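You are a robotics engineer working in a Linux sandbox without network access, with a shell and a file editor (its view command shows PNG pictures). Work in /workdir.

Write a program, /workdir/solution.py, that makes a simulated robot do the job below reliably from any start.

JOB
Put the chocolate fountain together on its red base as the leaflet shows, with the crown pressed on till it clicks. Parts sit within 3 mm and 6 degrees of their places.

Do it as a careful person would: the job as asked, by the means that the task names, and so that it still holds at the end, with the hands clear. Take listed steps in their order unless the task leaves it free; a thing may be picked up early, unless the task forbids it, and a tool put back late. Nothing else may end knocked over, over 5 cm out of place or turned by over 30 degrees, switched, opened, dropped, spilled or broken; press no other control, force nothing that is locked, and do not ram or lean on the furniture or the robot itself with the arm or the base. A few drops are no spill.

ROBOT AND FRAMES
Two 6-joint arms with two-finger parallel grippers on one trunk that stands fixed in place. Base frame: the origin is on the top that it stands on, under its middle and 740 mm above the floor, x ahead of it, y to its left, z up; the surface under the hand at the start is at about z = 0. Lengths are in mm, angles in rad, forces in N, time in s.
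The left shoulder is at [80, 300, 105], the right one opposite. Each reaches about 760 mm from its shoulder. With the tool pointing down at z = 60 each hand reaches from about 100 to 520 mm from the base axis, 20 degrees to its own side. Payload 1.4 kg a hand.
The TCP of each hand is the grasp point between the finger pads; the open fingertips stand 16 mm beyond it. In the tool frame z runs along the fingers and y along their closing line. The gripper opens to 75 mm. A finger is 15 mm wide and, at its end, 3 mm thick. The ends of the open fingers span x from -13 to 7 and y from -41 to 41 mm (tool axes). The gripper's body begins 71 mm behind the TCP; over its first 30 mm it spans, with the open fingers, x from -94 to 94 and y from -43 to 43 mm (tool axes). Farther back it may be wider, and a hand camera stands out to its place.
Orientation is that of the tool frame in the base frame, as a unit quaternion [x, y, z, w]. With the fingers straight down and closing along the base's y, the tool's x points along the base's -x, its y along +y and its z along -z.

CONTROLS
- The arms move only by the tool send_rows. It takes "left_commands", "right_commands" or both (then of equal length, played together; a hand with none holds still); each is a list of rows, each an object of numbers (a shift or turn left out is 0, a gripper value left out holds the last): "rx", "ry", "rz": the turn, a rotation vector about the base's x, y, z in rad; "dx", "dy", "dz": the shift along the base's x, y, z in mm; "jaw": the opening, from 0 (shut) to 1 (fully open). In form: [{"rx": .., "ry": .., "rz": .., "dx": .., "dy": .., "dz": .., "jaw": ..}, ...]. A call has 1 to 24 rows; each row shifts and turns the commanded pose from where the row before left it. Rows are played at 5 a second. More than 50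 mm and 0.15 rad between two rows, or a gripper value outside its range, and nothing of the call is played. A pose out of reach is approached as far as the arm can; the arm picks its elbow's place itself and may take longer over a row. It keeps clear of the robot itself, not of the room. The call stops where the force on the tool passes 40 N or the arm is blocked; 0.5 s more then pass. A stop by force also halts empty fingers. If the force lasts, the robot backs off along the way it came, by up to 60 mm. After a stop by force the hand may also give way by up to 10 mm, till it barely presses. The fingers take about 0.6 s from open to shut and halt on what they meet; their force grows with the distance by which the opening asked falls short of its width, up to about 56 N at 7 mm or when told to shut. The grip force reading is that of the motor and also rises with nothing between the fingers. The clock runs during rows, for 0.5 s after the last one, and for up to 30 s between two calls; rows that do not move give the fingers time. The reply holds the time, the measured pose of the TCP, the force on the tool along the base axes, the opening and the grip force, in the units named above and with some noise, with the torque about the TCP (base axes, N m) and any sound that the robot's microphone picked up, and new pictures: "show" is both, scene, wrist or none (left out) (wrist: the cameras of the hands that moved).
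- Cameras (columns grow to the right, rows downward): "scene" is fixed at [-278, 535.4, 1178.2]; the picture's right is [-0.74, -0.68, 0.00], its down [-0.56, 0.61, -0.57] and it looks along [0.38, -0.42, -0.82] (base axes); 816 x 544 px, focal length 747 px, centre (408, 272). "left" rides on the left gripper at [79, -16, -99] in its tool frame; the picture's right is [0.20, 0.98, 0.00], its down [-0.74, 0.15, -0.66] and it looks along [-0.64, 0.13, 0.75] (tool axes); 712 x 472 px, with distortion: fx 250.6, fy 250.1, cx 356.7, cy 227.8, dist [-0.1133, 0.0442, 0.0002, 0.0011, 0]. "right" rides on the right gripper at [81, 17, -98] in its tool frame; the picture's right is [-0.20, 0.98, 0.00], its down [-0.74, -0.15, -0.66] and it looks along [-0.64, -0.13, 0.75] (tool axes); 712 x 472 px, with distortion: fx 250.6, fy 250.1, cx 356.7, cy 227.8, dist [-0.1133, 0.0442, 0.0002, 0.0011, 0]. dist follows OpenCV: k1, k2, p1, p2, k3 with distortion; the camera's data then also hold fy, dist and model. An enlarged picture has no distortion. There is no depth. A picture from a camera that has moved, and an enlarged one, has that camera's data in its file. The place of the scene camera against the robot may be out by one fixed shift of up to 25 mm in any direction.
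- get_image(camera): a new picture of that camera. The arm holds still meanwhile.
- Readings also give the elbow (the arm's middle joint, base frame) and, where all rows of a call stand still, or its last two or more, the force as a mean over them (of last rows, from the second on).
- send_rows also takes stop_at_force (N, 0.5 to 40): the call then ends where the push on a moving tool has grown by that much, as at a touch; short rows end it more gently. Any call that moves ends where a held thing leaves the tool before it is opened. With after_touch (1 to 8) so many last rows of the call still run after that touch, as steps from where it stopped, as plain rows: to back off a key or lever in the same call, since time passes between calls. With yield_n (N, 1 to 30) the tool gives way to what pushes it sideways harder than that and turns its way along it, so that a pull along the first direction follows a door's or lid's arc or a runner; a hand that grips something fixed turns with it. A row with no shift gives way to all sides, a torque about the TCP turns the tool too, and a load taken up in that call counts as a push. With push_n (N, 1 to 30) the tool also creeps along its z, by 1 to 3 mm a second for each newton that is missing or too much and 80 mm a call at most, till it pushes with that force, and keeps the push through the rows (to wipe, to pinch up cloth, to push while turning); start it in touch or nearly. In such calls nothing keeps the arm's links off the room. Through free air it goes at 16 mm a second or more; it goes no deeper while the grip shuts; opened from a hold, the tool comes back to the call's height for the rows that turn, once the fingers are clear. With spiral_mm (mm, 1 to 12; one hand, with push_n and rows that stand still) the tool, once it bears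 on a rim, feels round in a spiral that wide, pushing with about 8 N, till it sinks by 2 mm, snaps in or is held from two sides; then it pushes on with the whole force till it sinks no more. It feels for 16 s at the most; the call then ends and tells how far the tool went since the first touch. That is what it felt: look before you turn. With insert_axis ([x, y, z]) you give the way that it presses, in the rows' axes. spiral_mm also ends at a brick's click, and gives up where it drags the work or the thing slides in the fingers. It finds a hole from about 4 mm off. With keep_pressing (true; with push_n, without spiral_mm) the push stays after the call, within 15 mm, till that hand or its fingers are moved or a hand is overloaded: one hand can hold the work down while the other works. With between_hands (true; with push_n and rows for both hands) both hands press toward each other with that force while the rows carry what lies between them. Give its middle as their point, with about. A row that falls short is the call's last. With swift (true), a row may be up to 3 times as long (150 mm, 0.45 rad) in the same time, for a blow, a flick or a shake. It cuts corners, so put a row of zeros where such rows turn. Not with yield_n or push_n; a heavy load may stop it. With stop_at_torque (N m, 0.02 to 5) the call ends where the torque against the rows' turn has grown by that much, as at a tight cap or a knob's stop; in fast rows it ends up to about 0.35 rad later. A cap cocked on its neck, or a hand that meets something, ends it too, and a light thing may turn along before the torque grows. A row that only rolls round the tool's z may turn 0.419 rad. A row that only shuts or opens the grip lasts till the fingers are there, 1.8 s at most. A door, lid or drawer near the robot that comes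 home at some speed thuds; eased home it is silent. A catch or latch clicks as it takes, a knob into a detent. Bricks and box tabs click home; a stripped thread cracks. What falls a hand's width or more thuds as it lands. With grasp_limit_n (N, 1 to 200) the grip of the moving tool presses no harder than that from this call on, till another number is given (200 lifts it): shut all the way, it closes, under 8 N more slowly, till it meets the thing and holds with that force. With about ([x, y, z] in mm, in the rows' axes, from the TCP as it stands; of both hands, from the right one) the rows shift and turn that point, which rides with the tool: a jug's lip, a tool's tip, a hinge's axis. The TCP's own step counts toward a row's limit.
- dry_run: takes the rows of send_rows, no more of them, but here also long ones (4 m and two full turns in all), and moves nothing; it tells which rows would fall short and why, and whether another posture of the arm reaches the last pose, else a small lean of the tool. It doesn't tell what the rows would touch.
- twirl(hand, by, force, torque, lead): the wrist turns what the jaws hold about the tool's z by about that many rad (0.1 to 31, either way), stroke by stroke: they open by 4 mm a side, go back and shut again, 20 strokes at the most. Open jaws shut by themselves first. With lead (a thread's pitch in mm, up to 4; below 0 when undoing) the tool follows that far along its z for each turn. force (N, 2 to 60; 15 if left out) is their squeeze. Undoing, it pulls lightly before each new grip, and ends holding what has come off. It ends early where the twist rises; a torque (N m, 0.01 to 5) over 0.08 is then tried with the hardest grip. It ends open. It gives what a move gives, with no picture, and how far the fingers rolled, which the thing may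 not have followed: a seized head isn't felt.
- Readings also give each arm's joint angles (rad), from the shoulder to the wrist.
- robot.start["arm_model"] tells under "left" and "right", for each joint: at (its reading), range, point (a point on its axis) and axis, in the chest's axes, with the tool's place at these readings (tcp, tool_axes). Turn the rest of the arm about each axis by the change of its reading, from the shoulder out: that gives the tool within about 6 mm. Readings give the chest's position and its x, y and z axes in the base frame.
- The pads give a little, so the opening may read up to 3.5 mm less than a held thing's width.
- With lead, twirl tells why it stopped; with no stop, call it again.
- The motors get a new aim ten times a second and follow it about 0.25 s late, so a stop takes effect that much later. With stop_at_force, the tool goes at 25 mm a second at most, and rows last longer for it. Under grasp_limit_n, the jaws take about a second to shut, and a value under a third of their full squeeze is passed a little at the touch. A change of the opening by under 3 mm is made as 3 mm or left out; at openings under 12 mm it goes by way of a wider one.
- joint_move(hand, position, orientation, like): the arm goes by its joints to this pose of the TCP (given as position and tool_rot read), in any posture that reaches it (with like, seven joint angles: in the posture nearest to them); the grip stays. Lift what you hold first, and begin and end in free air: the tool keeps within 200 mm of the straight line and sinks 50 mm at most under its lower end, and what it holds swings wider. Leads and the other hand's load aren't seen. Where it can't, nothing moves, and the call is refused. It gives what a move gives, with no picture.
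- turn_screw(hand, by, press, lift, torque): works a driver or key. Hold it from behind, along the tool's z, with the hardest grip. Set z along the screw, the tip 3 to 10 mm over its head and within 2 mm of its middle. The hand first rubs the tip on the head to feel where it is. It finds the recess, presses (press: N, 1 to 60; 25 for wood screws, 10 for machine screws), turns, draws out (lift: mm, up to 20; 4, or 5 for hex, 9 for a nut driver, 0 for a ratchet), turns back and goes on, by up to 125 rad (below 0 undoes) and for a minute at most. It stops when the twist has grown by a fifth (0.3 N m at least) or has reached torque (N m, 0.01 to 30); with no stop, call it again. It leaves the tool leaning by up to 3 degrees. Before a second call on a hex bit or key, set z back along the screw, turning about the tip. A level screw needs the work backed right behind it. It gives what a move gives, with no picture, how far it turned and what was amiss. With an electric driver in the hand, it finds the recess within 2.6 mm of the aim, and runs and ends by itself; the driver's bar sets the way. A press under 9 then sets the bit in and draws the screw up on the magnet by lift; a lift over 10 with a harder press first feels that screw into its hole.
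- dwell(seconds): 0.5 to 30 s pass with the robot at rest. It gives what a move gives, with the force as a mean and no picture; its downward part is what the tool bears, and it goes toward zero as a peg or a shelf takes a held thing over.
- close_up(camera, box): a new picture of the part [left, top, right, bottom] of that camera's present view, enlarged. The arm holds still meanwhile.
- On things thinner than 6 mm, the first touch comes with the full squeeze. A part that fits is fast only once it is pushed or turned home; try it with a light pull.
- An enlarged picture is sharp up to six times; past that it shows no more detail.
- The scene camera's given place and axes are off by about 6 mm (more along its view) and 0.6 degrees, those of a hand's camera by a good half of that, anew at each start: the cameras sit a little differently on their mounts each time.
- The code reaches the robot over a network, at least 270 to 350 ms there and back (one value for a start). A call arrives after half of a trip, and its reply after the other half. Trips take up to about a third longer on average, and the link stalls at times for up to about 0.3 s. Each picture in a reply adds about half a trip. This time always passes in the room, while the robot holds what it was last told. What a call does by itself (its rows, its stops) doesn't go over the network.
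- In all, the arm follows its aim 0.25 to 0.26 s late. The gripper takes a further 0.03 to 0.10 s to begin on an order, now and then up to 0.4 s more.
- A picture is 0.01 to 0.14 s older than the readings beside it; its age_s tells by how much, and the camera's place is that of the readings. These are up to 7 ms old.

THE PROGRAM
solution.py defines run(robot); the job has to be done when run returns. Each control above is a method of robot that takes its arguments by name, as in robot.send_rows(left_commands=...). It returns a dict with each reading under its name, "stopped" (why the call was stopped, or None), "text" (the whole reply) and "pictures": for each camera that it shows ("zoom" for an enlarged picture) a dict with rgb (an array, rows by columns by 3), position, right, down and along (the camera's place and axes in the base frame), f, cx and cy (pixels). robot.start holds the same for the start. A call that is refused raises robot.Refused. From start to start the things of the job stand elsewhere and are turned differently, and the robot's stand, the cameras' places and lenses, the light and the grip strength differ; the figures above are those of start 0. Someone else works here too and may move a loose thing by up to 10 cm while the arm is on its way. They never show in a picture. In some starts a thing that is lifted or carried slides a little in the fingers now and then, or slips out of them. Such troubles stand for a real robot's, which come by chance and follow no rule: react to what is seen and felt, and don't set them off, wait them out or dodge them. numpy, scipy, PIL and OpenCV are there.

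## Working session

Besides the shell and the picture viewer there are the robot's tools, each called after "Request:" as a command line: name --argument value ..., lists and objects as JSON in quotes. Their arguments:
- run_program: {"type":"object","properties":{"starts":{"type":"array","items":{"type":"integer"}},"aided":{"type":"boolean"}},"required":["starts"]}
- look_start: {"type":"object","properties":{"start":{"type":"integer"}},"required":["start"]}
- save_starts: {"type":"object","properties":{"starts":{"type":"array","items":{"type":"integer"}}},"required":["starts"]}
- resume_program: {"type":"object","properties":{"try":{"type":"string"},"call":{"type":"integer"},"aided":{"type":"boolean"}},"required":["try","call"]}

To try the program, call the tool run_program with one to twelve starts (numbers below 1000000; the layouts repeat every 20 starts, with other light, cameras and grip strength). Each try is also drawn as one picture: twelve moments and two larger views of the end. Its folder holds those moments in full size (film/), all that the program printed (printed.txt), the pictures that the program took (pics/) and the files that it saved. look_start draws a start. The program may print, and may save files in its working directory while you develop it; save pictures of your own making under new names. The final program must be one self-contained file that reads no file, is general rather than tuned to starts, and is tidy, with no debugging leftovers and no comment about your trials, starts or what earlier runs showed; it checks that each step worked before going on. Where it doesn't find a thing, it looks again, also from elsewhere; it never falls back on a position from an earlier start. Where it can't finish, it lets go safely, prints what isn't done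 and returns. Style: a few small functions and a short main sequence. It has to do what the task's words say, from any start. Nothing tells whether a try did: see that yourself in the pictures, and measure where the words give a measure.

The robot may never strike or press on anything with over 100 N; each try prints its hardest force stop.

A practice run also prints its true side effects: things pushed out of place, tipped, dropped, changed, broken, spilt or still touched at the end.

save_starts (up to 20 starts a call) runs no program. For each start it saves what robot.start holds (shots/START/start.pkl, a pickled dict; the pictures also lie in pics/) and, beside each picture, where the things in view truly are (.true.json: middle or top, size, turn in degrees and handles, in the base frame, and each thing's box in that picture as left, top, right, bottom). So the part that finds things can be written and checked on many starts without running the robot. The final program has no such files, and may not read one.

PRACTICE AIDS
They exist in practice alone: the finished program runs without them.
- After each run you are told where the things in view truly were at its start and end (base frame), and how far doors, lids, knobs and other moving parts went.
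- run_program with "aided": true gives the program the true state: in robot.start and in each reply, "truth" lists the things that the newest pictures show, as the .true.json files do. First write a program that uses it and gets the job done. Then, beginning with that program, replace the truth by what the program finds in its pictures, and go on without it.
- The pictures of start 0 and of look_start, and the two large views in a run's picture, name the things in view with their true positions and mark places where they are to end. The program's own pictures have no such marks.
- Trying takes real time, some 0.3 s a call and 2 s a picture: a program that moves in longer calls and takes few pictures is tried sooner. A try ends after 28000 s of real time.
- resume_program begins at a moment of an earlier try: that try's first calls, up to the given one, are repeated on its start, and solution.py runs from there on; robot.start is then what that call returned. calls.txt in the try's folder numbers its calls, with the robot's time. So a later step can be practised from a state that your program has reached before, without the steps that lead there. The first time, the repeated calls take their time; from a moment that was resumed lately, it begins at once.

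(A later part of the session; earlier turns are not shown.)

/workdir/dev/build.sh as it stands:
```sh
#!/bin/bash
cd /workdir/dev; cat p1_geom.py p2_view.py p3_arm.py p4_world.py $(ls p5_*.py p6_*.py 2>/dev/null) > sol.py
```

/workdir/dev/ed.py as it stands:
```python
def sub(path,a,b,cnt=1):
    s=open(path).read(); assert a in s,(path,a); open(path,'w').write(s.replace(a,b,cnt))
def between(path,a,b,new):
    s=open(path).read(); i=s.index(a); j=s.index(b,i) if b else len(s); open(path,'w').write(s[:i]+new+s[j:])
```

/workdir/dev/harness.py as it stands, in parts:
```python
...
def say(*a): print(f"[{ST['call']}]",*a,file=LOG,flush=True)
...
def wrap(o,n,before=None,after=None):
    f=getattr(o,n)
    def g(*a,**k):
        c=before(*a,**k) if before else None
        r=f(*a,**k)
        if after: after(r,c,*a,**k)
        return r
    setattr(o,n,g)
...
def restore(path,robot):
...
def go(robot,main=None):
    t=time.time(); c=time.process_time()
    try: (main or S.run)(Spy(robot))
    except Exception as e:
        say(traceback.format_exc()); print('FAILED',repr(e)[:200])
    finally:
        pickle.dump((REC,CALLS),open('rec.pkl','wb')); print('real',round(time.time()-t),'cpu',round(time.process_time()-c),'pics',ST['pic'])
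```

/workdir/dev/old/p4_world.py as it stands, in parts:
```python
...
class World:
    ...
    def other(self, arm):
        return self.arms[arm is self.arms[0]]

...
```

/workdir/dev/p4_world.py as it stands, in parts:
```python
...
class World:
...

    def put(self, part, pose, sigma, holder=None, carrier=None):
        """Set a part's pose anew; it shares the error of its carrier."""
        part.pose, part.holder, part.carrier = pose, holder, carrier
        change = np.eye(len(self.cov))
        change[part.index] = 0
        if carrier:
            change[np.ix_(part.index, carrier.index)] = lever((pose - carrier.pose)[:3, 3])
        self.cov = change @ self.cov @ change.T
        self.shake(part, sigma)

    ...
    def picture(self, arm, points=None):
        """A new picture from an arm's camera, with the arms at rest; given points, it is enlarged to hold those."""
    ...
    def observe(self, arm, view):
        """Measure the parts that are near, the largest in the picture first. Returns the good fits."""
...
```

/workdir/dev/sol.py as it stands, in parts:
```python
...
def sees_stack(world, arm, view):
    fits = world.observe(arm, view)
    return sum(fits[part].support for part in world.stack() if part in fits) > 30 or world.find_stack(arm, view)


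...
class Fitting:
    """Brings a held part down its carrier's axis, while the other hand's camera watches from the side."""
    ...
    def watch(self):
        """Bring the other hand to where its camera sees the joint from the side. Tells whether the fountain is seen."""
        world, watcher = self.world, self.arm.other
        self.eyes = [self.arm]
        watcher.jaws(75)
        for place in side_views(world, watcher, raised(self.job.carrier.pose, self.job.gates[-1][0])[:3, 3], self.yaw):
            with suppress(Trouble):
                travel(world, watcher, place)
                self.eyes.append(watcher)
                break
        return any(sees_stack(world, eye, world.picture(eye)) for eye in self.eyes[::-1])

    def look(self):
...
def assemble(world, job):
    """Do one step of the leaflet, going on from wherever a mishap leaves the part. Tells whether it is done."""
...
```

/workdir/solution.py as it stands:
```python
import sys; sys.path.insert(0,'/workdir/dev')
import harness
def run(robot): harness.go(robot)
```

```bash
cd /workdir/dev; mkdir -p old/v11; cp p*.py sol.py old/v11/; python3 - <<'E'
from ed import sub
sub('p4_world.py','''    def put(self, part, pose, sigma, holder=None, carrier=None):''','''    def doubt(self, arm):
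        """Allow for an arm lying elsewhere than has been worked out so far."""
        self.cov[(arm.index[:9],) * 2] += (self.ARM_DOUBT[:9] / 2) ** 2

    def put(self, part, pose, sigma, holder=None, carrier=None):''')
sub('p6_job.py','''        return any(sees_stack(world, eye, world.picture(eye)) for eye in self.eyes[::-1])
''','''        witness = next((eye for eye in self.eyes[::-1] if sees_stack(world, eye, world.picture(eye))), None)
        if witness is self.arm and watcher in self.eyes:
            world.doubt(watcher)
            world.observe(watcher, world.picture(watcher))
        return witness is not None
''')
E
bash build.sh; awk 'length>120' sol.py | wc -l
cat > w_1013.py <<'E'
import sys; sys.path.insert(0,'/workdir/dev')
import harness; from harness import S, np
def main(robot):
    W,jobs,_=harness.restore('/workdir/runs/039_start1013/snap_1.pkl',robot)
    for job in jobs[:2]: print(job.part.name,S.assemble(W,job))
def run(robot): harness.go(robot,main)
E
cp w_1013.py ../solution.py; grep SNAP ../runs/039_start1013/log.txt | head -3; sed -n 30,42p ../runs/039_start1013/calls.txt | cut -c1-160
```

```text
0
[10] SNAP 1
[172] SNAP 2
[244] SNAP 3
30 56.9 s send_rows
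31 57.3 s dry_run
32 60.7 s send_rows
33 62.0 s dwell
34 62.4 s get_image
35 63.9 s close_up
36 64.9 s close_up
37 66.1 s dry_run
38 69.5 s send_rows
39 71.4 s send_rows
40 71.8 s dry_run
41 74.8 s send_rows
42 76.2 s dwell
```

Request:
resume_program --try "039_start1013" --call 10

```text
start 1013: the program ran to its end; ended at 291 s after 179 calls; force stops 0; side effects: none; picture: runs/040_start1013/film.png
truly, at the start (base frame, mm): red fountain base middle [290.0, 200.0, 54.0], turned -90.0 degrees; steel fountain basin middle [337.0, 452.0, 24.0], turned -171.0 degrees; white spiral auger middle [375.0, -40.0, 88.0], turned 180.0 degrees; cream fountain tower middle [375.0, 37.0, 100.0], turned -180.0 degrees; large steel tier middle [260.0, -153.0, 22.0], turned -180.0 degrees; red spacer sleeve middle [375.0, -115.0, 20.0], turned -180.0 degrees; middle steel tier middle [258.0, 0.0, 22.0], turned -180.0 degrees; red spacer sleeve middle [375.0, -188.0, 20.0], turned 180.0 degrees; small steel tier middle [366.0, 619.0, 22.0], turned -171.0 degrees; cream fountain crown middle [253.0, 601.0, 20.0], turned -171.0 degrees; fountain leaflet middle [586.0, 154.0, 133.0], turned -90.0 degrees; brown basin tray middle [328.0, 511.0, 7.0], turned -171.0 degrees; brown tower tray middle [300.0, -75.0, 12.0], turned -180.0 degrees
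truly, at the end (base frame, mm): red fountain base middle [290.0, 200.0, 54.0], turned -90.0 degrees; steel fountain basin middle [291.0, 200.0, 89.0], turned 105.0 degrees; white spiral auger middle [290.0, 200.0, 173.0], turned -143.0 degrees; cream fountain tower middle [375.0, 37.0, 100.0], turned -180.0 degrees; large steel tier middle [260.0, -153.0, 22.0], turned -180.0 degrees; red spacer sleeve middle [375.0, -115.0, 20.0], turned -180.0 degrees; middle steel tier middle [258.0, 0.0, 22.0], turned -180.0 degrees; red spacer sleeve middle [375.0, -188.0, 20.0], turned -180.0 degrees; small steel tier middle [366.0, 619.0, 22.0], turned -171.0 degrees; cream fountain crown middle [253.0, 601.0, 20.0], turned -171.0 degrees; brown tower tray middle [300.0, -75.0, 12.0], turned -180.0 degrees; brown basin tray middle [328.0, 511.0, 7.0], turned -171.0 degrees; fountain leaflet middle [586.0, 154.0, 133.0], turned -90.0 degrees
basin True
auger True
real 415 cpu 42 pics 47
```

```bash
cd /workdir/dev; awk -F'[][]' '{n=$2+0} n>=30 && n<=100' ../runs/040_start1013/log.txt | grep -E " r |right|FOUND|FORGET|FINDSTACK|look|LEFT" | cut -c1-200 | head -70
```

```text
[32]   travelled right [ 244.9 -300.   220. ] miss [ 1.8 -1.1  0.2]
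[34]     fit p11 r large tier q0.57 n47 t0.62 s10 sh0.65 ok d [ 19.    9.8 -12.5   0.7   2.7  -3.6] sd [23.8 18.4 11.4] at [ 266.9 -149.4   -7.5]
[34]     fit p11 r auger q0.29 n17 t0.94 s19 sh1.00 ok d [-0.8 -0.6  3.8 -1.  -1.5  0.4] sd [5.7 5.6 3.1] at [365.1 -40.4   8.7]
[34]     fit p11 r tower q0.50 n33 t1.00 s12 sh0.64 ok d [-5.  -0.3  4.8 -0.1 -0.5  0.9] sd [2.8 3.1 2.7] at [361.1  36.2   9.8]
[34]     fit p11 r first sleeve q0.56 n26 t1.00 s0 sh1.00 ok d [ 1.3 -1.2 -0.9  0.  -0.  -0. ] sd [15.9 15.6  2.4] at [ 368.6 -190.4    4.1]
[34]     fit p11 r first sleeve q0.57 n26 t1.00 s0 sh1.00 ok d [ 2.3 -0.5 -1.5  0.  -0.  -0. ] sd [15.7 15.6  2.4] at [ 368.9 -115.2    3.5]
[34]     fit p11 r first sleeve q0.57 n24 t1.00 s4 sh1.00 ok d [25.  21.9 -1.4  0.  -0.   0.2] sd [15.8 15.6  2.4] at [ 368.8 -115.2    3.6]
[35]     fit p12 r first sleeve q0.79 n171 t1.00 s5 sh1.00 ok d [-4.  -3.6  4.2  0.1 -0.3  0.1] sd [15.8 15.6  2.4] at [ 364.5 -118.3    9.2]
[35]     fit p12 r first sleeve q0.79 n172 t1.00 s5 sh1.00 ok d [ 0.   0.   4.2  0.1 -0.3  0.1] sd [15.8 15.6  2.4] at [ 364.5 -118.2    9.2]
[35] FOUND first sleeve [ 366.7 -116.4    5.1] [-0.1  0. ]
[36]     fit p13 r second sleeve q0.77 n178 t1.00 s4 sh1.00 ok d [-4.4 -2.   3.7 -0.1 -0.2 -0. ] sd [15.6 15.4  2.4] at [ 364.  -191.9    8.7]
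[36]     fit p13 r second sleeve q0.78 n179 t1.00 s4 sh1.00 ok d [-0.  -0.   3.7 -0.1 -0.2  0. ] sd [15.6 15.4  2.4] at [ 364.  -191.9    8.7]
[36] FOUND second sleeve [ 366.2 -190.6    5.1] [-0.1  0. ]
[38]   travelled right [ 240.1 -426.2  290. ] miss [-1.5  2.6 -2.9]
[66]   jaws right (75,) -> 75.1 0.1
[66]   side view right [ 92.1 -32.7 199.5] far 300 angle 105
[69]   travelled right [183.4  53.5 205.8] miss [-1.2 -2.7 -1.1]
[71]     fit p19 r basin* q0.20 n38 t0.66 s15 sh0.61 BAD d [-2.5 -4.  17.   1.1 -1.   0. ] sd [5.2 7.8 4.6] at [283.8 194.2 161.3]
[71]     fit p19 r basin* q0.27 n51 t0.59 s5 sh0.61 BAD d [-1.4 -4.4 15.4  0.1  0.2 -0.1] sd [5.4 7.9 7.6] at [284.8 194.7 159.6]
[71]     fit p19 r base q0.39 n72 t0.26 s11 sh1.00 ok d [ 3.6 -7.  14.7  0.8 -1.2 -0.7] sd [5.5 8.4 4.7] at [290.1 196.2  14.7]
[71]     fit p19 r tower q0.44 n57 t0.99 s5 sh1.00 ok d [-2.6 -2.  -0.5  0.3  0.  -0.4] sd [2.7 1.7 1.9] at [368.   32.9   4.5]
[71]     fit p19 r auger q0.34 n24 t0.98 s4 sh0.91 ok d [-0.6 -1.3 -1.4 -0.   0.1  0.3] sd [1.9 1.8 1.6] at [369.4 -41.9   3.3]
[73]     fit p21 r basin* q0.50 n173 t0.35 s17 sh0.64 ok d [-5.4 -1.6  2.4  0.3  0.5  0.1] sd [2.4 1.  1. ] at [280.7 194.9 147.3]
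[73]     fit p21 r basin* q0.51 n175 t0.34 s5 sh0.64 ok d [-5.3 -1.7  2.4  0.2  0.5  0.1] sd [2.6 1.5 6.1] at [280.8 194.9 147.2]
[73]     fit p21 r base q0.58 n145 t0.00 s2 sh0.48 ok d [-1.8  0.6  1.2 -0.   0.1  0.1] sd [2.3 0.7 1.5] at [282.3 198.8   1.3]
[73]   look h 144.2 off [ 0.2 -0. ] tilt [-0.3 -0.1] -> h 144.6 off [0.8 0.1] tilt [-0.4 -0. ]  
[74]     fit p22 r base q0.45 n190 t0.29 s1 sh1.00 ok d [-0.7  0.3  0.7  0.  -0.   0. ] sd [2.3 0.6 1.5] at [283.3 199.4   1. ]
[74]     fit p22 r basin* q0.65 n21 t0.00 s1 sh0.07 ok d [-0.9  0.3  0.5 -0.   0.   0. ] sd [2.2 0.5 0.6] at [283.8 198.7 145.3]
[74]     fit p22 r basin* q0.55 n28 t0.38 s73 sh0.19 BAD d [-1.5  1.4 -8.3 -9.   8.6 -0. ] sd [2.5 1.2 6.1] at [282.6 199.1 136.4]
[82]     fit p24 r basin* q0.46 n201 t0.70 s6 sh0.75 ok d [-3.6 -1.6  0.9  0.   0.1  0. ] sd [2.2 0.8 0.9] at [282.2 196.2  96.8]
[82]     fit p24 r basin* q0.46 n201 t0.69 s3 sh0.75 ok d [-3.7 -1.6  0.8  0.   0.2  0. ] sd [2.5 1.4 6.1] at [282.2 196.1  96.8]
[82]     fit p24 r base q0.62 n148 t0.21 s1 sh0.49 ok d [-0.3  0.4  0.4  0.  -0.   0. ] sd [2.2 0.6 1.5] at [283.6 199.7   0.7]
[82]   look h 96.0 off [-0.5  0.4] tilt [0.1 0. ] -> h 95.3 off [ 0.4 -0.3] tilt [ 0.1 -0. ]  
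[88]     fit p26 r basin* q0.44 n194 t0.71 s4 sh0.76 ok d [-3.2 -1.   1.1 -0.   0.1 -0. ] sd [2.2 0.7 0.9] at [283.7 198.4  98.6]
[88]     fit p26 r basin* q0.45 n198 t0.71 s2 sh0.76 ok d [-3.3 -1.   1.  -0.1  0.2  0. ] sd [2.5 1.3 6.1] at [283.7 198.4  98.6]
[88]     fit p26 r base q0.62 n159 t0.20 s0 sh0.52 ok d [-0.   0.3  0.1  0.   0.   0. ] sd [2.2 0.6 1.4] at [283.8 199.8   0.4]
[88]   look h 97.1 off [-0.5  2.2] tilt [-0.5 -0.5] -> h 97.2 off [-0.2  2.1] tilt [-0.5 -0.6]  
[99]     fit p28 r basin* q0.46 n203 t0.67 s4 sh0.69 ok d [-2.8 -1.2  0.7 -0.1  0.1 -0. ] sd [2.2 0.7 1. ] at [282.9 197.8  82.1]
[99]     fit p28 r basin* q0.46 n204 t0.67 s2 sh0.69 ok d [-2.8 -1.2  0.7 -0.1  0.1  0. ] sd [2.5 1.3 6.1] at [283.  197.7  82. ]
[99]     fit p28 r base q0.52 n100 t0.42 s0 sh0.40 ok d [ 0.4 -0.2 -0.1 -0.   0.  -0. ] sd [2.2 0.6 1.4] at [284.4 199.7   0.2]
[99]   look h 81.0 off [-0.6  0.6] tilt [-0.2  0.3] -> h 80.9 off [-0.3  0.6] tilt [-0.3  0.2]  
```

```bash
cd /workdir/dev; cat > w_1013.py <<'E'
import sys; sys.path.insert(0,'/workdir/dev')
import harness; from harness import S, np
def main(robot):
    W,jobs,_=harness.restore('/workdir/runs/040_start1013/snap_2.pkl',robot)
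    w=S.Fitting.watch; errs=[np.array([16,-16,-14.]),np.array([-18,14,16.]),np.array([15,15,-15.])]
    def watch(F):
        if errs: F.arm.other.shift=F.arm.other.shift+errs.pop(0); harness.say('PRINT INJECT')
        return w(F)
    S.Fitting.watch=watch
    harness.wrap(S.World,'doubt',lambda W,a:harness.say('PRINT DOUBT',a.side))
    for job in jobs[1:4]: print(job.part.name,S.assemble(W,job))
def run(robot): harness.go(robot,main)
E
cp w_1013.py ../solution.py; grep SNAP ../runs/040_start1013/log.txt | head -3
```

```text
[10] SNAP 1
[110] SNAP 2
```

Request:
resume_program --try "040_start1013" --call 110

```text
start 1013: the program ran to its end; ended at 676 s after 329 calls; force stops 0; side effects: none; picture: runs/041_start1013/film.png
truly, at the start (base frame, mm): red fountain base middle [290.0, 200.0, 54.0], turned -90.0 degrees; steel fountain basin middle [337.0, 452.0, 24.0], turned -171.0 degrees; white spiral auger middle [375.0, -40.0, 88.0], turned 180.0 degrees; cream fountain tower middle [375.0, 37.0, 100.0], turned -180.0 degrees; large steel tier middle [260.0, -153.0, 22.0], turned -180.0 degrees; red spacer sleeve middle [375.0, -115.0, 20.0], turned -180.0 degrees; middle steel tier middle [258.0, 0.0, 22.0], turned -180.0 degrees; red spacer sleeve middle [375.0, -188.0, 20.0], turned 180.0 degrees; small steel tier middle [366.0, 619.0, 22.0], turned -171.0 degrees; cream fountain crown middle [253.0, 601.0, 20.0], turned -171.0 degrees; fountain leaflet middle [586.0, 154.0, 133.0], turned -90.0 degrees; brown basin tray middle [328.0, 511.0, 7.0], turned -171.0 degrees; brown tower tray middle [300.0, -75.0, 12.0], turned -180.0 degrees
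truly, at the end (base frame, mm): red fountain base middle [290.0, 200.0, 54.0], turned -90.0 degrees; steel fountain basin middle [291.0, 200.0, 89.0], turned 109.0 degrees; cream fountain tower middle [291.0, 199.0, 169.0], turned 137.0 degrees; large steel tier middle [292.0, 198.0, 138.0], turned 171.0 degrees; red spacer sleeve middle [375.0, -115.0, 20.0], turned -180.0 degrees; middle steel tier middle [258.0, 0.0, 22.0], turned -180.0 degrees; red spacer sleeve middle [375.0, -188.0, 20.0], turned -180.0 degrees; small steel tier middle [366.0, 619.0, 22.0], turned -171.0 degrees; cream fountain crown middle [253.0, 601.0, 20.0], turned -171.0 degrees; brown basin tray middle [328.0, 511.0, 7.0], turned -171.0 degrees; fountain leaflet middle [586.0, 154.0, 133.0], turned -90.0 degrees; brown tower tray middle [300.0, -75.0, 12.0], turned -180.0 degrees
[171] the basin is no longer seen in its place
auger True
tower True
large tier True
real 839 cpu 48 pics 66
```

```bash
cd /workdir/dev; grep -nE "PRINT|FINDSTACK|LEFT|PUTBACK|plan " ../runs/041_start1013/log.txt | cut -c1-200
```

```text
2:[110] plan auger right [36.  30.  65.8] [369.7 -40.2   4.5]
42:[141] PRINT INJECT
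81:[153] PUTBACK
94:[171] PRINT the basin is no longer seen in its place
95:[171] plan auger right [36.  59.8 45.5] [373.6 -38.8   4.8]
138:[200] PRINT INJECT
241:[248] LEFT auger True rel [ 0.1  0.  90. ] tilt [-0.1 -0. ] world [290.  195.2  91. ] [0.2 0. ]
243:[248] plan tower left [ 29.  -10.2 -54.5] [376.8  32.1   4.8]
267:[285] PRINT INJECT
404:[362] LEFT tower True rel [-0.6 -0.  74.2] tilt [0.  0.2] world [290.9 196.8  75.3] [ 0.  -0.1]
406:[362] plan large tier left [ 33.  -46.2 -54.1] [ 263.  -159.7    5. ]
502:[439] LEFT large tier True rel [-0.7 -0.9 47.2] tilt [ 0. -0.] world [291.6 195.3 122.4] [ 0. -0.]
```

```bash
cd /workdir/dev; sed -n 42,82p ../runs/041_start1013/log.txt | cut -c1-200; echo ......; sed -n 138,165p ../runs/041_start1013/log.txt | cut -c1-200; echo .....;  sed -n 267,295p ../runs/041_start1013/log.txt | cut -c1-200
```

```text
[141] PRINT INJECT
[142]   jaws left (75,) -> 75.1 0.0
[142]   side view left [117.  335.2 209.7] far 215 angle -105
[144]   travelled left [248.  333.  214.6] miss [1.8 2.8 0. ]
[146]     fit p6 l basin q0.36 n52 t0.96 s20 sh0.38 ok d [-0.7 -7.9 -7.2  0.3  0.7 -0.4] sd [2.6 3.4 2.5] at [283.2 191.2  62.7]
[146]     fit p6 l auger* q0.13 n9 t0.87 s0 sh0.64 BAD d [-0.2 -0.3 -1.  -0.   0.   0.1] sd [2.3 2.  2.9] at [282.9 196.7 154.6]
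[146]     fit p6 l auger* q0.20 n13 t0.92 s5 sh0.60 ok d [ 3.3 -0.5 -1.9  1.5 -2.5 -9. ] sd [ 2.5  2.3 17. ] at [286.3 196.4 153.6]
[146]     fit p6 l tower q0.53 n32 t1.00 s43 sh0.57 BAD d [15.1 -4.7 -9.3  0.1  0.2  1.3] sd [2.7 2.8 1.9] at [386.4  31.9  -4.5]
[146]     fit p6 l base q0.19 n3 t0.00 s1 sh0.06 BAD d [-1.1  0.3  0.4  0.1 -0.1 -0.1] sd [1.9 1.4 1.7] at [283.3 197.7   0.9]
[146]     fit p6 l small tier q0.11 n3 t0.60 s12 sh0.39 BAD d [-3.6 -2.9 -7.9 -0.7  0.3  0.5] sd [3.9 2.9 2.8] at [354.7 618.4  -2.7]
[147]     fit p7 r auger* q0.31 n63 t0.75 s3 sh0.74 ok d [-3.  -0.3  2.2 -0.1  0.7  3.8] sd [ 1.7  1.1 15.1] at [281.7 194.3 157.8]
[147]     fit p7 r auger* q0.30 n59 t0.75 s2 sh0.75 ok d [ 0.6  0.1 21.8  0.1  0.3  3.5] sd [ 1.7  1.1 15.1] at [283.1 197.2 155.4]
[147]     fit p7 r auger* q0.27 n58 t0.85 s7 sh0.77 ok d [-0.5 -0.4 25.  -0.5 -3.1  9.9] sd [ 1.7  1.1 15.1] at [282.7 195.6 136.6]
[147]     fit p7 r auger* q0.21 n40 t0.89 s6 sh0.71 ok d [-0.5 -0.3 28.3 -0.1 -2.5  3.9] sd [ 1.7  1.2 15.1] at [282.5 195.4 117.9]
[147]     fit p7 r auger* q0.24 n36 t0.94 s6 sh0.58 ok d [ 0.2  0.  31.5  0.2 -2.4 -4.5] sd [ 1.7  1.2 15.1] at [282.3 195.9  99.1]
[147]     fit p7 r auger* q0.28 n57 t0.75 s0 sh0.75 ok d [ 0.4  0.  -0.3 -0.   0.1  0.8] sd [1.3 0.5 1.3] at [283.3 197.3 155.3]
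[147]     fit p7 r auger* q0.31 n63 t0.75 s3 sh0.74 ok d [-3.  -0.3  2.2 -0.1  0.7  3.8] sd [ 1.7  1.1 15.1] at [281.7 194.3 157.8]
[147]     fit p7 r basin q0.30 n32 t0.69 s1 sh0.21 ok d [-0.9 -0.4  0.9  0.  -0.1 -0. ] sd [2.  1.2 3. ] at [284.8 195.9  70.7]
[148]     fit p8 l basin q0.30 n66 t0.93 s4 sh0.41 ok d [ 2.2 -1.3 -1.   0.1  0.2  0.1] sd [1.9 1.3 1.3] at [287.  195.3  68.8]
[148]     fit p8 l tower q0.66 n66 t1.00 s44 sh0.56 BAD d [16.3 -6.6 -8.6  0.1  0.   1.2] sd [2.5 2.7 1.8] at [387.7  29.9  -3.8]
[148]     fit p8 l auger* q0.16 n16 t0.90 s4 sh0.59 BAD d [ 0.7 -2.3 -0.6  0.2 -0.2  1.1] sd [1.6 1.6 1.3] at [284.5 194.9 154.3]
[148]     fit p8 l auger* q0.17 n17 t0.87 s3 sh0.59 BAD d [  0.5  -0.8  -0.1   0.9  -2.5 -16.2] sd [ 2.   2.  16.8] at [284.4 196.5 154.8]
[148]     fit p8 l base q0.24 n6 t0.00 s1 sh0.07 BAD d [-1.1  0.5  1.3  0.1 -0.  -0. ] sd [1.5 1.3 1.7] at [283.9 197.4   1.8]
[148]     fit p8 l auger* q0.16 n16 t0.90 s4 sh0.59 BAD d [ 0.7 -2.3 -0.6  0.2 -0.2  1.1] sd [1.6 1.6 1.3] at [284.5 194.9 154.3]
[148]     fit p8 l auger* q0.33 n30 t0.94 s5 sh0.57 ok d [10.6 -8.4 -4.   3.9 -0.7 23.3] sd [6.9 6.9 9. ] at [294.4 188.8 150.8]
[148]   look h 155.0 off [-0.8  1.3] tilt [ 1.  -0.1] -> h 150.7 off [ -3.1 -10.5] tilt [-2.4 -1.2]  
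[152]     fit p9 l basin q0.28 n62 t0.92 s2 sh0.40 BAD d [ 1.1 -0.7 -0.5  0.1  0.1  0. ] sd [1.5 1.2 1.2] at [286.9 195.6  69.3]
[152]     fit p9 l tower q0.69 n84 t1.00 s48 sh0.56 BAD d [17.2 -6.9 -8.4  0.1  0.   1.3] sd [2.5 2.7 1.8] at [388.7  29.5  -3.5]
[152]     fit p9 l auger* q0.35 n42 t0.95 s5 sh0.57 ok d [ 3.5 -2.9 -2.3 -0.3 -0.1 -1.8] sd [2.  1.8 1.4] at [287.6 192.1 143.9]
[152]     fit p9 l auger* q0.49 n59 t0.95 s9 sh0.58 ok d [ 5.  -4.3 -2.8 -2.2 -1.7 14.7] sd [ 2.3  2.1 16.8] at [289.2 190.7 143.4]
[152]     fit p9 l base q0.19 n6 t0.00 s1 sh0.07 BAD d [-1.2  1.   1.2  0.1 -0.1 -0. ] sd [1.5 1.3 1.7] at [284.  197.7   1.7]
[153]     fit p10 r auger* q0.42 n78 t0.63 s17 sh0.83 ok d [-0.2 12.9  6.6  1.4  0.3 24.5] sd [ 3.2  3.3 16.9] at [276.5 198.6 150.6]
[153]     fit p10 r auger* q0.41 n77 t0.65 s20 sh0.83 ok d [ 0.4 13.8 28.6  1.3  0.2 23.3] sd [ 3.2  3.3 16.9] at [276.6 198.7 150.6]
[153]     fit p10 r auger* q0.26 n53 t0.76 s20 sh0.90 ok d [ -0.5  14.   30.    0.3  -0.4 -18.1] sd [ 3.2  3.3 16.9] at [276.5 197.1 130.1]
[153]     fit p10 r auger* q0.24 n29 t0.90 s18 sh0.59 ok d [ 0.4 13.7 16.   0.6 -0.8 -6.3] sd [ 3.2  3.3 16.9] at [277.7 196.7  94.1]
[153]     fit p10 r auger* q0.22 n29 t0.90 s22 sh0.60 ok d [ 0.6 14.5 38.8  0.9  0.1 11. ] sd [ 3.2  3.3 16.9] at [277.6 196.4  95. ]
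[153]     fit p10 r auger* q0.34 n63 t0.64 s21 sh0.84 ok d [ 0.8 12.8  5.8  0.9 -0.1  3.1] sd [3.  3.1 7.7] at [277.1 199.5 149.8]
[153]     fit p10 r auger* q0.42 n78 t0.63 s17 sh0.83 ok d [-0.2 12.9  6.6  1.4  0.3 24.5] sd [ 3.2  3.3 16.9] at [276.5 198.6 150.6]
[153]     fit p10 r basin q0.06 n7 t0.79 s0 sh0.25 BAD d [-0.2 -0.3 -0.3 -0.   0.   0. ] sd [1.7 1.7 6.9] at [286.4 195.7  69.5]
[153] PUTBACK
[155]   travelled left [240.1 426.2 290. ] miss [ 3.9 -0.1  1.2]
......
[200] PRINT INJECT
[200]   jaws left (75,) -> 75.1 0.0
[200]   side view left [136.4 344.5 210. ] far 215 angle -90
[202]   travelled left [266.7 330.1 215. ] miss [-1.   0.4 -1.4]
[204]     fit p16 l basin q0.42 n103 t1.00 s18 sh0.59 ok d [-1.2  5.6  9.2  0.1 -0.9  0.4] sd [2.5 2.8 2.6] at [290.  199.1  79.3]
[204]     fit p16 l auger* q0.25 n14 t1.00 s1 sh0.56 ok d [-1.9  1.   0.7  0.1 -0.2 -1.1] sd [2.1 1.9 2.9] at [287.1 194.  155.4]
[204]     fit p16 l auger* q0.36 n22 t1.00 s1 sh0.57 ok d [  0.5  -0.8  -0.3   0.3  -0.4 -23.7] sd [ 2.4  2.2 17. ] at [289.2 191.9 154.5]
[204]     fit p16 l tower q0.66 n46 t1.00 s7 sh0.61 ok d [-5.6  1.8  3.7 -0.1  0.1 -0.4] sd [2.6 2.5 1.8] at [371.6  34.6   8.4]
[204]     fit p16 l base q0.45 n16 t0.01 s0 sh0.14 ok d [ 0.3 -0.2 -0.2 -0.   0.1  0. ] sd [1.5 1.2 1.6] at [290.4 194.7   0.9]
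[205]     fit p17 r auger* q0.41 n85 t0.74 s1 sh0.75 ok d [ 0.3  0.2  0.3  0.2  0.5 20.7] sd [ 1.8  1.5 16.6] at [289.7 193.  154.6]
[205]     fit p17 r auger* q0.37 n76 t0.74 s3 sh0.76 ok d [ 0.5  0.4 21.7  0.3  1.7  2.1] sd [ 1.8  1.5 16.6] at [290.  193.3 154. ]
[205]     fit p17 r auger* q0.27 n58 t0.85 s3 sh0.78 ok d [ -0.7   0.3  23.6   0.3   0.7 -24.3] sd [ 1.8  1.5 16.6] at [289.3 192.6 133.9]
[205]     fit p17 r auger* q0.22 n42 t0.87 s3 sh0.73 ok d [ -0.8   0.6  27.8   0.3   0.5 -15.7] sd [ 1.8  1.5 16.6] at [289.3 192.8 116. ]
[205]     fit p17 r auger* q0.21 n42 t0.88 s9 sh0.74 ok d [-1.   0.6 50.2  0.3  0.4 -8.7] sd [ 1.8  1.5 16.6] at [289.4 192.8 116.5]
[205]     fit p17 r auger* q0.37 n77 t0.73 s2 sh0.76 ok d [ 1.4  0.3 -0.5  0.3  0.8  1.1] sd [1.4 1.1 7.1] at [290.6 193.8 153.7]
[205]     fit p17 r auger* q0.41 n85 t0.74 s1 sh0.75 ok d [ 0.3  0.2  0.3  0.2  0.5 20.7] sd [ 1.8  1.5 16.6] at [289.7 193.  154.6]
[205]     fit p17 r basin q0.41 n46 t0.79 s4 sh0.23 ok d [-1.6 -0.3  3.2 -0.   0.  -0. ] sd [1.3 1.3 1.7] at [289.9 193.3  73.1]
[206]     fit p18 l basin q0.39 n126 t1.00 s7 sh0.61 ok d [-3.   2.8  2.6  0.1  0.   0. ] sd [1.4 1.1 1.1] at [288.3 197.5  72.6]
[206]     fit p18 l base q0.55 n30 t0.03 s1 sh0.14 ok d [-0.2  0.1  0.2 -0.1  0.1  0. ] sd [1.4 1.1 1.6] at [289.9 195.1   1.3]
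[206]     fit p18 l tower q0.72 n79 t1.00 s3 sh0.60 ok d [-2.9  2.6  2.7 -0.1  0.1  0. ] sd [2.2 2.2 1.7] at [374.3  35.    7.5]
[206]     fit p18 l auger* q0.38 n36 t1.00 s3 sh0.56 ok d [-0.4 -0.5  1.1 -0.1  0.1  1.4] sd [1.4 1.1 0.9] at [288.8 192.7 153.9]
[206]     fit p18 l auger* q0.44 n41 t0.98 s1 sh0.56 ok d [-0.  -0.8  1.9 -0.8 -0.6 17.5] sd [ 1.8  1.6 16.8] at [289.1 192.4 154.7]
[206]   look h 153.2 off [-2.2 -1.1] tilt [-0.6  0.4] -> h 152.8 off [-2.8 -0.6] tilt [ 0.1 -0.1]  
[210]     fit p19 l basin q0.40 n138 t1.00 s5 sh0.62 ok d [-2.3  2.2  1.8  0.1  0.   0. ] sd [1.3 1.  1.1] at [288.9 197.1  71.8]
[210]     fit p19 l base q0.55 n37 t0.06 s0 sh0.15 ok d [ 0.   0.1 -0.  -0.   0.  -0. ] sd [1.3 1.  1.5] at [290.1 195.3   1. ]
[210]     fit p19 l tower q0.72 n94 t1.00 s2 sh0.60 ok d [-2.2  2.5  2.1 -0.   0.1  0. ] sd [2.1 2.2 1.6] at [374.9  34.8   6.9]
[210]     fit p19 l auger* q0.41 n47 t0.99 s2 sh0.56 ok d [ 0.9 -0.7  0.2  0.1  0.   1.5] sd [1.3 1.  0.6] at [290.1 190.  150.7]
[210]     fit p19 l auger* q0.51 n59 t0.98 s1 sh0.56 ok d [-0.  -0.   0.7 -0.6 -0.5 16.5] sd [ 1.7  1.5 16.8] at [289.3 190.8 151.1]
.....
[285] PRINT INJECT
[286]   jaws right (75,) -> 74.5 0.0
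[286]   side view right [115.   71.  199.8] far 215 angle 90
[289]   travelled right [240.5  67.4 206.1] miss [1.4 1.  0.3]
[291]     fit p33 r basin q0.40 n65 t1.00 s18 sh0.42 ok d [  1.3   7.9 -11.7  -1.3   0.2   0.3] sd [5.5 4.  5.4] at [292.  203.5  58.2]
[291]     fit p33 r tower* q0.43 n12 t0.70 s16 sh0.20 ok d [ 9.6  6.6 -7.6  1.2 -0.2 -0.1] sd [4.3 3.3 3. ] at [301.1 203.4 273.2]
[291]     fit p33 r tower* q0.50 n14 t0.89 s3 sh0.18 ok d [  3.6   0.  -10.2   1.3  -1.8  -0.2] sd [ 4.4  3.5 17. ] at [294.9 197.1 270.6]
[291]     fit p33 r auger q0.25 n21 t0.91 s38 sh0.87 ok d [13.4  6.1 -6.6  0.8  0.1 -1. ] sd [2.3 1.4 1.3] at [303.8 205.1  84.5]
[291]     fit p33 r first sleeve q0.44 n20 t0.99 s59 sh1.00 BAD d [13.7  7.7 -2.8  0.1 -0.3  1.3] sd [2.6 2.  1.9] at [ 392.5 -112.7    1.7]
[291]     fit p33 r second sleeve q0.39 n16 t0.95 s53 sh1.00 BAD d [13.3  8.5 -2.8  0.2 -0.2  1.3] sd [2.9 2.4 2.1] at [ 393.1 -185.7    2. ]
[292]     fit p34 l tower* q0.60 n143 t1.00 s1 sh0.54 ok d [ 0.6 -0.   3.2 -1.2  0.7 -0. ] sd [ 1.9  1.6 16.6] at [290.  199.  279.7]
[292]     fit p34 l tower* q0.60 n143 t1.00 s2 sh0.54 ok d [ 0.6 -0.   3.2 -1.2  0.7 -0. ] sd [1.6 1.1 7.2] at [290.  199.1 279.7]
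[292]     fit p34 l tower* q0.60 n143 t1.00 s1 sh0.54 ok d [ 0.6 -0.   3.2 -1.2  0.7 -0. ] sd [ 1.9  1.6 16.6] at [290.  199.  279.7]
[293]     fit p35 r tower* q0.60 n28 t0.81 s1 sh0.19 ok d [ 0.9  1.3  0.3  0.4 -0.3  0.1] sd [2.8 2.5 1.5] at [291.6 201.4 277.3]
[293]     fit p35 r tower* q0.59 n28 t0.81 s0 sh0.19 ok d [-0.4  0.1 -0.2  0.6 -0.4 -0. ] sd [ 3.   2.8 16.8] at [290.3 200.2 276.8]
[293]     fit p35 r auger q0.34 n12 t0.54 s7 sh0.22 ok d [ 3.9  2.8 -2.8  0.1  0.1 -0.6] sd [1.6 1.3 1.1] at [295.9 201.6  88.3]
[293]   look h 275.5 off [-2.2 -2. ] tilt [-0.8 -1.9] -> h 277.4 off [-3.1 -0. ] tilt [-0.3 -1.5]  
[296]     fit p36 r basin q0.41 n111 t0.99 s4 sh0.49 ok d [ 1.1  1.2 -0.2 -0.1  0.  -0. ] sd [1.6 1.2 1.2] at [294.3 199.7  69.7]
[296]     fit p36 r auger q0.34 n53 t0.93 s3 sh0.92 ok d [ 2.5  1.9 -1.5 -0.  -0.1 -0.2] sd [1.5 1.2 1. ] at [294.9 201.1  89.5]
[296]     fit p36 r base q0.45 n7 t0.00 s3 sh0.04 BAD d [ 2.   2.1 -2.4  0.   0.  -0. ] sd [1.5 1.2 1.6] at [294.8 201.   -1.5]
[297]      step h 263.9 off [-2.7 -3.3] tilt [0.8 0.9] lag [-2.9 -0.5 -5.2] F [0.2 1.1 2.8]
[298]      step h 252.1 off [ 0.1 -1.2] tilt [0.3 0.2] lag [-1.4 -0.1 -5. ] F [-0.4  1.   2.2]
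[299]      step h 239.5 off [-0.8  0. ] tilt [0.4 0.4] lag [-2.2  0.8 -5.6] F [0.1 0.5 1.7]
[300]      step h 228.4 off [ 1.  -1.3] tilt [0.3 0.1] lag [-0.6 -0.6 -4.6] F [-0.2  1.8  2.4]
[301]      step h 216.4 off [ 0.7 -1.7] tilt [0.3 0.1] lag [-0.4 -1.5 -4.6] F [0.5 1.5 2.5]
[302]      step h 204.9 off [-1.5  0.9] tilt [0.  0.2] lag [-2.5  0.5 -4.1] F [0.8 1.4 1.9]
[303]      step h 193.1 off [-0.8 -1.9] tilt [-0.2 -0.3] lag [-2.6 -2.1 -3.9] F [-0.7  1.9  1.9]
[304]      step h 186.3 off [-0.4  0. ] tilt [-0.2 -0.1] lag [-2.5 -1.  -3.7] F [-0.2  0.6  1.3]
[304]   lowered (186, 12, 0.3, 9) True h 186.3 off [-0.4  0. ] tilt [-0.2 -0.1] lag [-2.5 -1.  -3.7] F [-0.2  0.6  1.3]
```

```bash
cd /workdir/dev; cat > w_1013.py <<'E'
import sys; sys.path.insert(0,'/workdir/dev')
import harness; from harness import S, np
def main(robot):
    W,jobs,_=harness.restore('/workdir/runs/040_start1013/snap_2.pkl',robot)
    w=S.Fitting.watch; errs=[np.array([16,-16,-14.]),np.array([-18,14,16.]),np.array([15,15,-15.])]; blind=[]
    def watch(F):
        if errs: F.arm.other.shift=F.arm.other.shift+errs.pop(0); harness.say('PRINT INJECT'); blind.append(F.arm.other)
        return w(F)
    S.Fitting.watch=watch
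    ss=S.sees_stack
    def sees(W,arm,view):
        if arm in blind: blind.clear(); return False
        return ss(W,arm,view)
    S.sees_stack=sees
    harness.wrap(S.World,'doubt',lambda W,a:harness.say('PRINT DOUBT',a.side))
    for job in jobs[1:4]: print(job.part.name,S.assemble(W,job))
def run(robot): harness.go(robot,main)
E
cp w_1013.py ../solution.py
```

```text
(no output)
```

Request:
resume_program --try "040_start1013" --call 110

```text
start 1013: the program ran to its end; ended at 748 s after 373 calls; force stops 0; side effects: none; picture: runs/042_start1013/film.png
truly, at the start (base frame, mm): red fountain base middle [290.0, 200.0, 54.0], turned -90.0 degrees; steel fountain basin middle [337.0, 452.0, 24.0], turned -171.0 degrees; white spiral auger middle [375.0, -40.0, 88.0], turned 180.0 degrees; cream fountain tower middle [375.0, 37.0, 100.0], turned -180.0 degrees; large steel tier middle [260.0, -153.0, 22.0], turned -180.0 degrees; red spacer sleeve middle [375.0, -115.0, 20.0], turned -180.0 degrees; middle steel tier middle [258.0, 0.0, 22.0], turned -180.0 degrees; red spacer sleeve middle [375.0, -188.0, 20.0], turned 180.0 degrees; small steel tier middle [366.0, 619.0, 22.0], turned -171.0 degrees; cream fountain crown middle [253.0, 601.0, 20.0], turned -171.0 degrees; fountain leaflet middle [586.0, 154.0, 133.0], turned -90.0 degrees; brown basin tray middle [328.0, 511.0, 7.0], turned -171.0 degrees; brown tower tray middle [300.0, -75.0, 12.0], turned -180.0 degrees
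truly, at the end (base frame, mm): red fountain base middle [290.0, 200.0, 54.0], turned -90.0 degrees; steel fountain basin middle [290.0, 200.0, 89.0], turned 106.0 degrees; cream fountain tower middle [290.0, 200.0, 169.0], turned -162.0 degrees; large steel tier middle [290.0, 201.0, 138.0], turned 172.0 degrees; red spacer sleeve middle [375.0, -115.0, 20.0], turned -180.0 degrees; middle steel tier middle [258.0, 0.0, 22.0], turned -180.0 degrees; red spacer sleeve middle [375.0, -188.0, 20.0], turned -180.0 degrees; small steel tier middle [366.0, 619.0, 22.0], turned -171.0 degrees; cream fountain crown middle [253.0, 601.0, 20.0], turned -171.0 degrees; brown basin tray middle [328.0, 511.0, 7.0], turned -171.0 degrees; brown tower tray middle [300.0, -75.0, 12.0], turned -180.0 degrees; fountain leaflet middle [586.0, 154.0, 133.0], turned -90.0 degrees
auger True
tower True
large tier True
real 850 cpu 54 pics 72
```

```bash
cd /workdir/dev; grep -A9 "PRINT DOUBT" ../runs/042_start1013/log.txt | cut -c1-190; grep -E "LEFT|look" ../runs/042_start1013/log.txt | cut -c1-150 | head -50
```

```text
[148] PRINT DOUBT left
[149]     fit p8 l basin q0.46 n97 t1.00 s39 sh0.58 ok d [ 16.3  -8.8 -14.7   0.1   0.4  -0.8] sd [6.6 9.6 6.2] at [297.3 185.2  55.2]
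[149]     fit p8 l base q0.33 n8 t0.13 s13 sh0.10 BAD d [ 5.8 -3.6 -4.  -0.5  0.1 -0.1] sd [2.1 1.1 1.9] at [290.6 192.1  -3.5]
[149]     fit p8 l tower q0.47 n30 t1.00 s5 sh0.60 ok d [ 6.6 -0.4 -3.7 -0.   0.1  0.8] sd [3.5 3.  2. ] at [377.8  34.3   1.2]
[149]     fit p8 l auger* q0.19 n11 t0.96 s8 sh0.56 BAD d [-2.1 -3.1  2.6  0.2 -0.1  1. ] sd [2.  1.5 1.4] at [283.2 198.1 156.7]
[149]     fit p8 l auger* q0.31 n17 t0.90 s13 sh0.55 ok d [-1.7 -3.7  2.4  4.2 -1.2 -6. ] sd [ 2.3  1.9 16.8] at [283.5 197.5 156.4]
[150]     fit p9 r auger* q0.40 n82 t0.77 s0 sh0.74 ok d [ 0.2 -0.3  0.7 -0.6 -1.1  6.9] sd [ 2.   1.5 16.5] at [284.3 198.2 157. ]
[150]     fit p9 r auger* q0.31 n67 t0.74 s1 sh0.78 ok d [-1.4 -0.3 19.2 -0.6 -0.   7.7] sd [ 2.   1.5 16.5] at [284.2 198.2 153.6]
[150]     fit p9 r auger* q0.31 n66 t0.75 s7 sh0.77 ok d [-2.3 -0.3 41.7 -1.1 -1.1 13.1] sd [ 2.   1.5 16.5] at [284.6 198.8 154.2]
[150]     fit p9 r auger* q0.20 n41 t0.89 s5 sh0.78 BAD d [-0.5 -0.5 27.8 -2.1 -1.2 24.4] sd [ 2.1  1.5 16.5] at [286.5 201.5 118.3]
[151]   look h 155.9 off [0.3 2.2] tilt [-4.   0.6] -> h 156.3 off [-0.2  2.4] tilt [-4.5  0.8]  
[161]   look h 114.7 off [-1.  -0.4] tilt [ 0.4 -0. ] -> h 115.4 off [-0.2  1.8] tilt [ 0.9 -0.4]  
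[166]   look h 113.8 off [-0.2 -0.4] tilt [-0.1 -0.1] -> h 114.7 off [-0.2 -0.1] tilt [-0.7  0.1]  
[183]   look h 95.1 off [-0.4 -0.5] tilt [ 0.3 -0.2] -> h 94.7 off [-0.5 -0.8] tilt [ 0.5 -0.2]  
[194] LEFT auger True rel [-0.1 -0.2 90.3] tilt [-0.1 -0. ] world [286.7 197.   90.8] [ 0.2 -0.1]
[336]   look h 282.5 off [1.5 0.9] tilt [-0.7 -0.2] -> h 282.4 off [ 0.6 -1.5] tilt [-0.3 -1.2]  
[352]   look h 183.4 off [-0.3 -0. ] tilt [0.2 0. ] -> h 182.3 off [ 0.5 -0.5] tilt [0.6 0. ]  
[365]   look h 169.8 off [-0.2  1.1] tilt [-0.2 -0.2] -> h 169.6 off [-0.5  0.8] tilt [-0.1 -0. ]  
[376]   look h 96.2 off [-0.8 -0.2] tilt [-0.  -0.1] -> h 95.7 off [-0.6 -1.8] tilt [-0.1  0.6]  
[380]   look h 96.3 off [-0.5 -1.1] tilt [-0.2  0.9] -> h 96.0 off [-0.6 -1.3] tilt [-0.2  0.9]  
[395]   look h 80.6 off [-1.5  0.8] tilt [ 0.2 -0.1] -> h 81.0 off [-1.   0.2] tilt [0.2 0.1]  
[407] LEFT tower True rel [ 0.1 -0.7 74. ] tilt [-0.3  0.1] world [285.  202.6  74.7] [ 0.4 -0.1]
[446]   look h 218.4 off [-0.3 -1. ] tilt [0.5 0.2] -> h 219.0 off [-0.  -1.1] tilt [0.5 0.2]  
[454]   look h 176.8 off [-0.9 -0.1] tilt [0.4 0.4] -> h 176.3 off [-0.9 -0.3] tilt [0.5 0.5]  
[464]   look h 163.5 off [0.5 0.8] tilt [-0.1 -0.2] -> h 163.8 off [0.3 1. ] tilt [-0.1 -0.3]  
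[483] LEFT large tier True rel [-0.6 -0.3 47. ] tilt [ 0.  -0.1] world [285.6 201.1 121.8] [0.2 0.2]
```

```bash
cd /workdir/dev; bash build.sh; cp sol.py ../solution.py; cd ..; python3 -c "import solution; print('imports ok')"; grep -nE "open\(|pickle|import " solution.py; awk 'length>120' solution.py | wc -l; md5sum solution.py; rm -rf __pycache__; df -h /workdir | tail -1
```

```text
imports ok
7:from collections import namedtuple
8:from contextlib import suppress
9:from itertools import product
11:import cv2
12:import numpy as np
13:from scipy.spatial import ConvexHull
14:from scipy.spatial.distance import cdist
15:from scipy.spatial.transform import Rotation
0
afa012b2ed43b8acd71133870dd8abd8  solution.py
/dev/vda        252G   17G   65G  21% /
```

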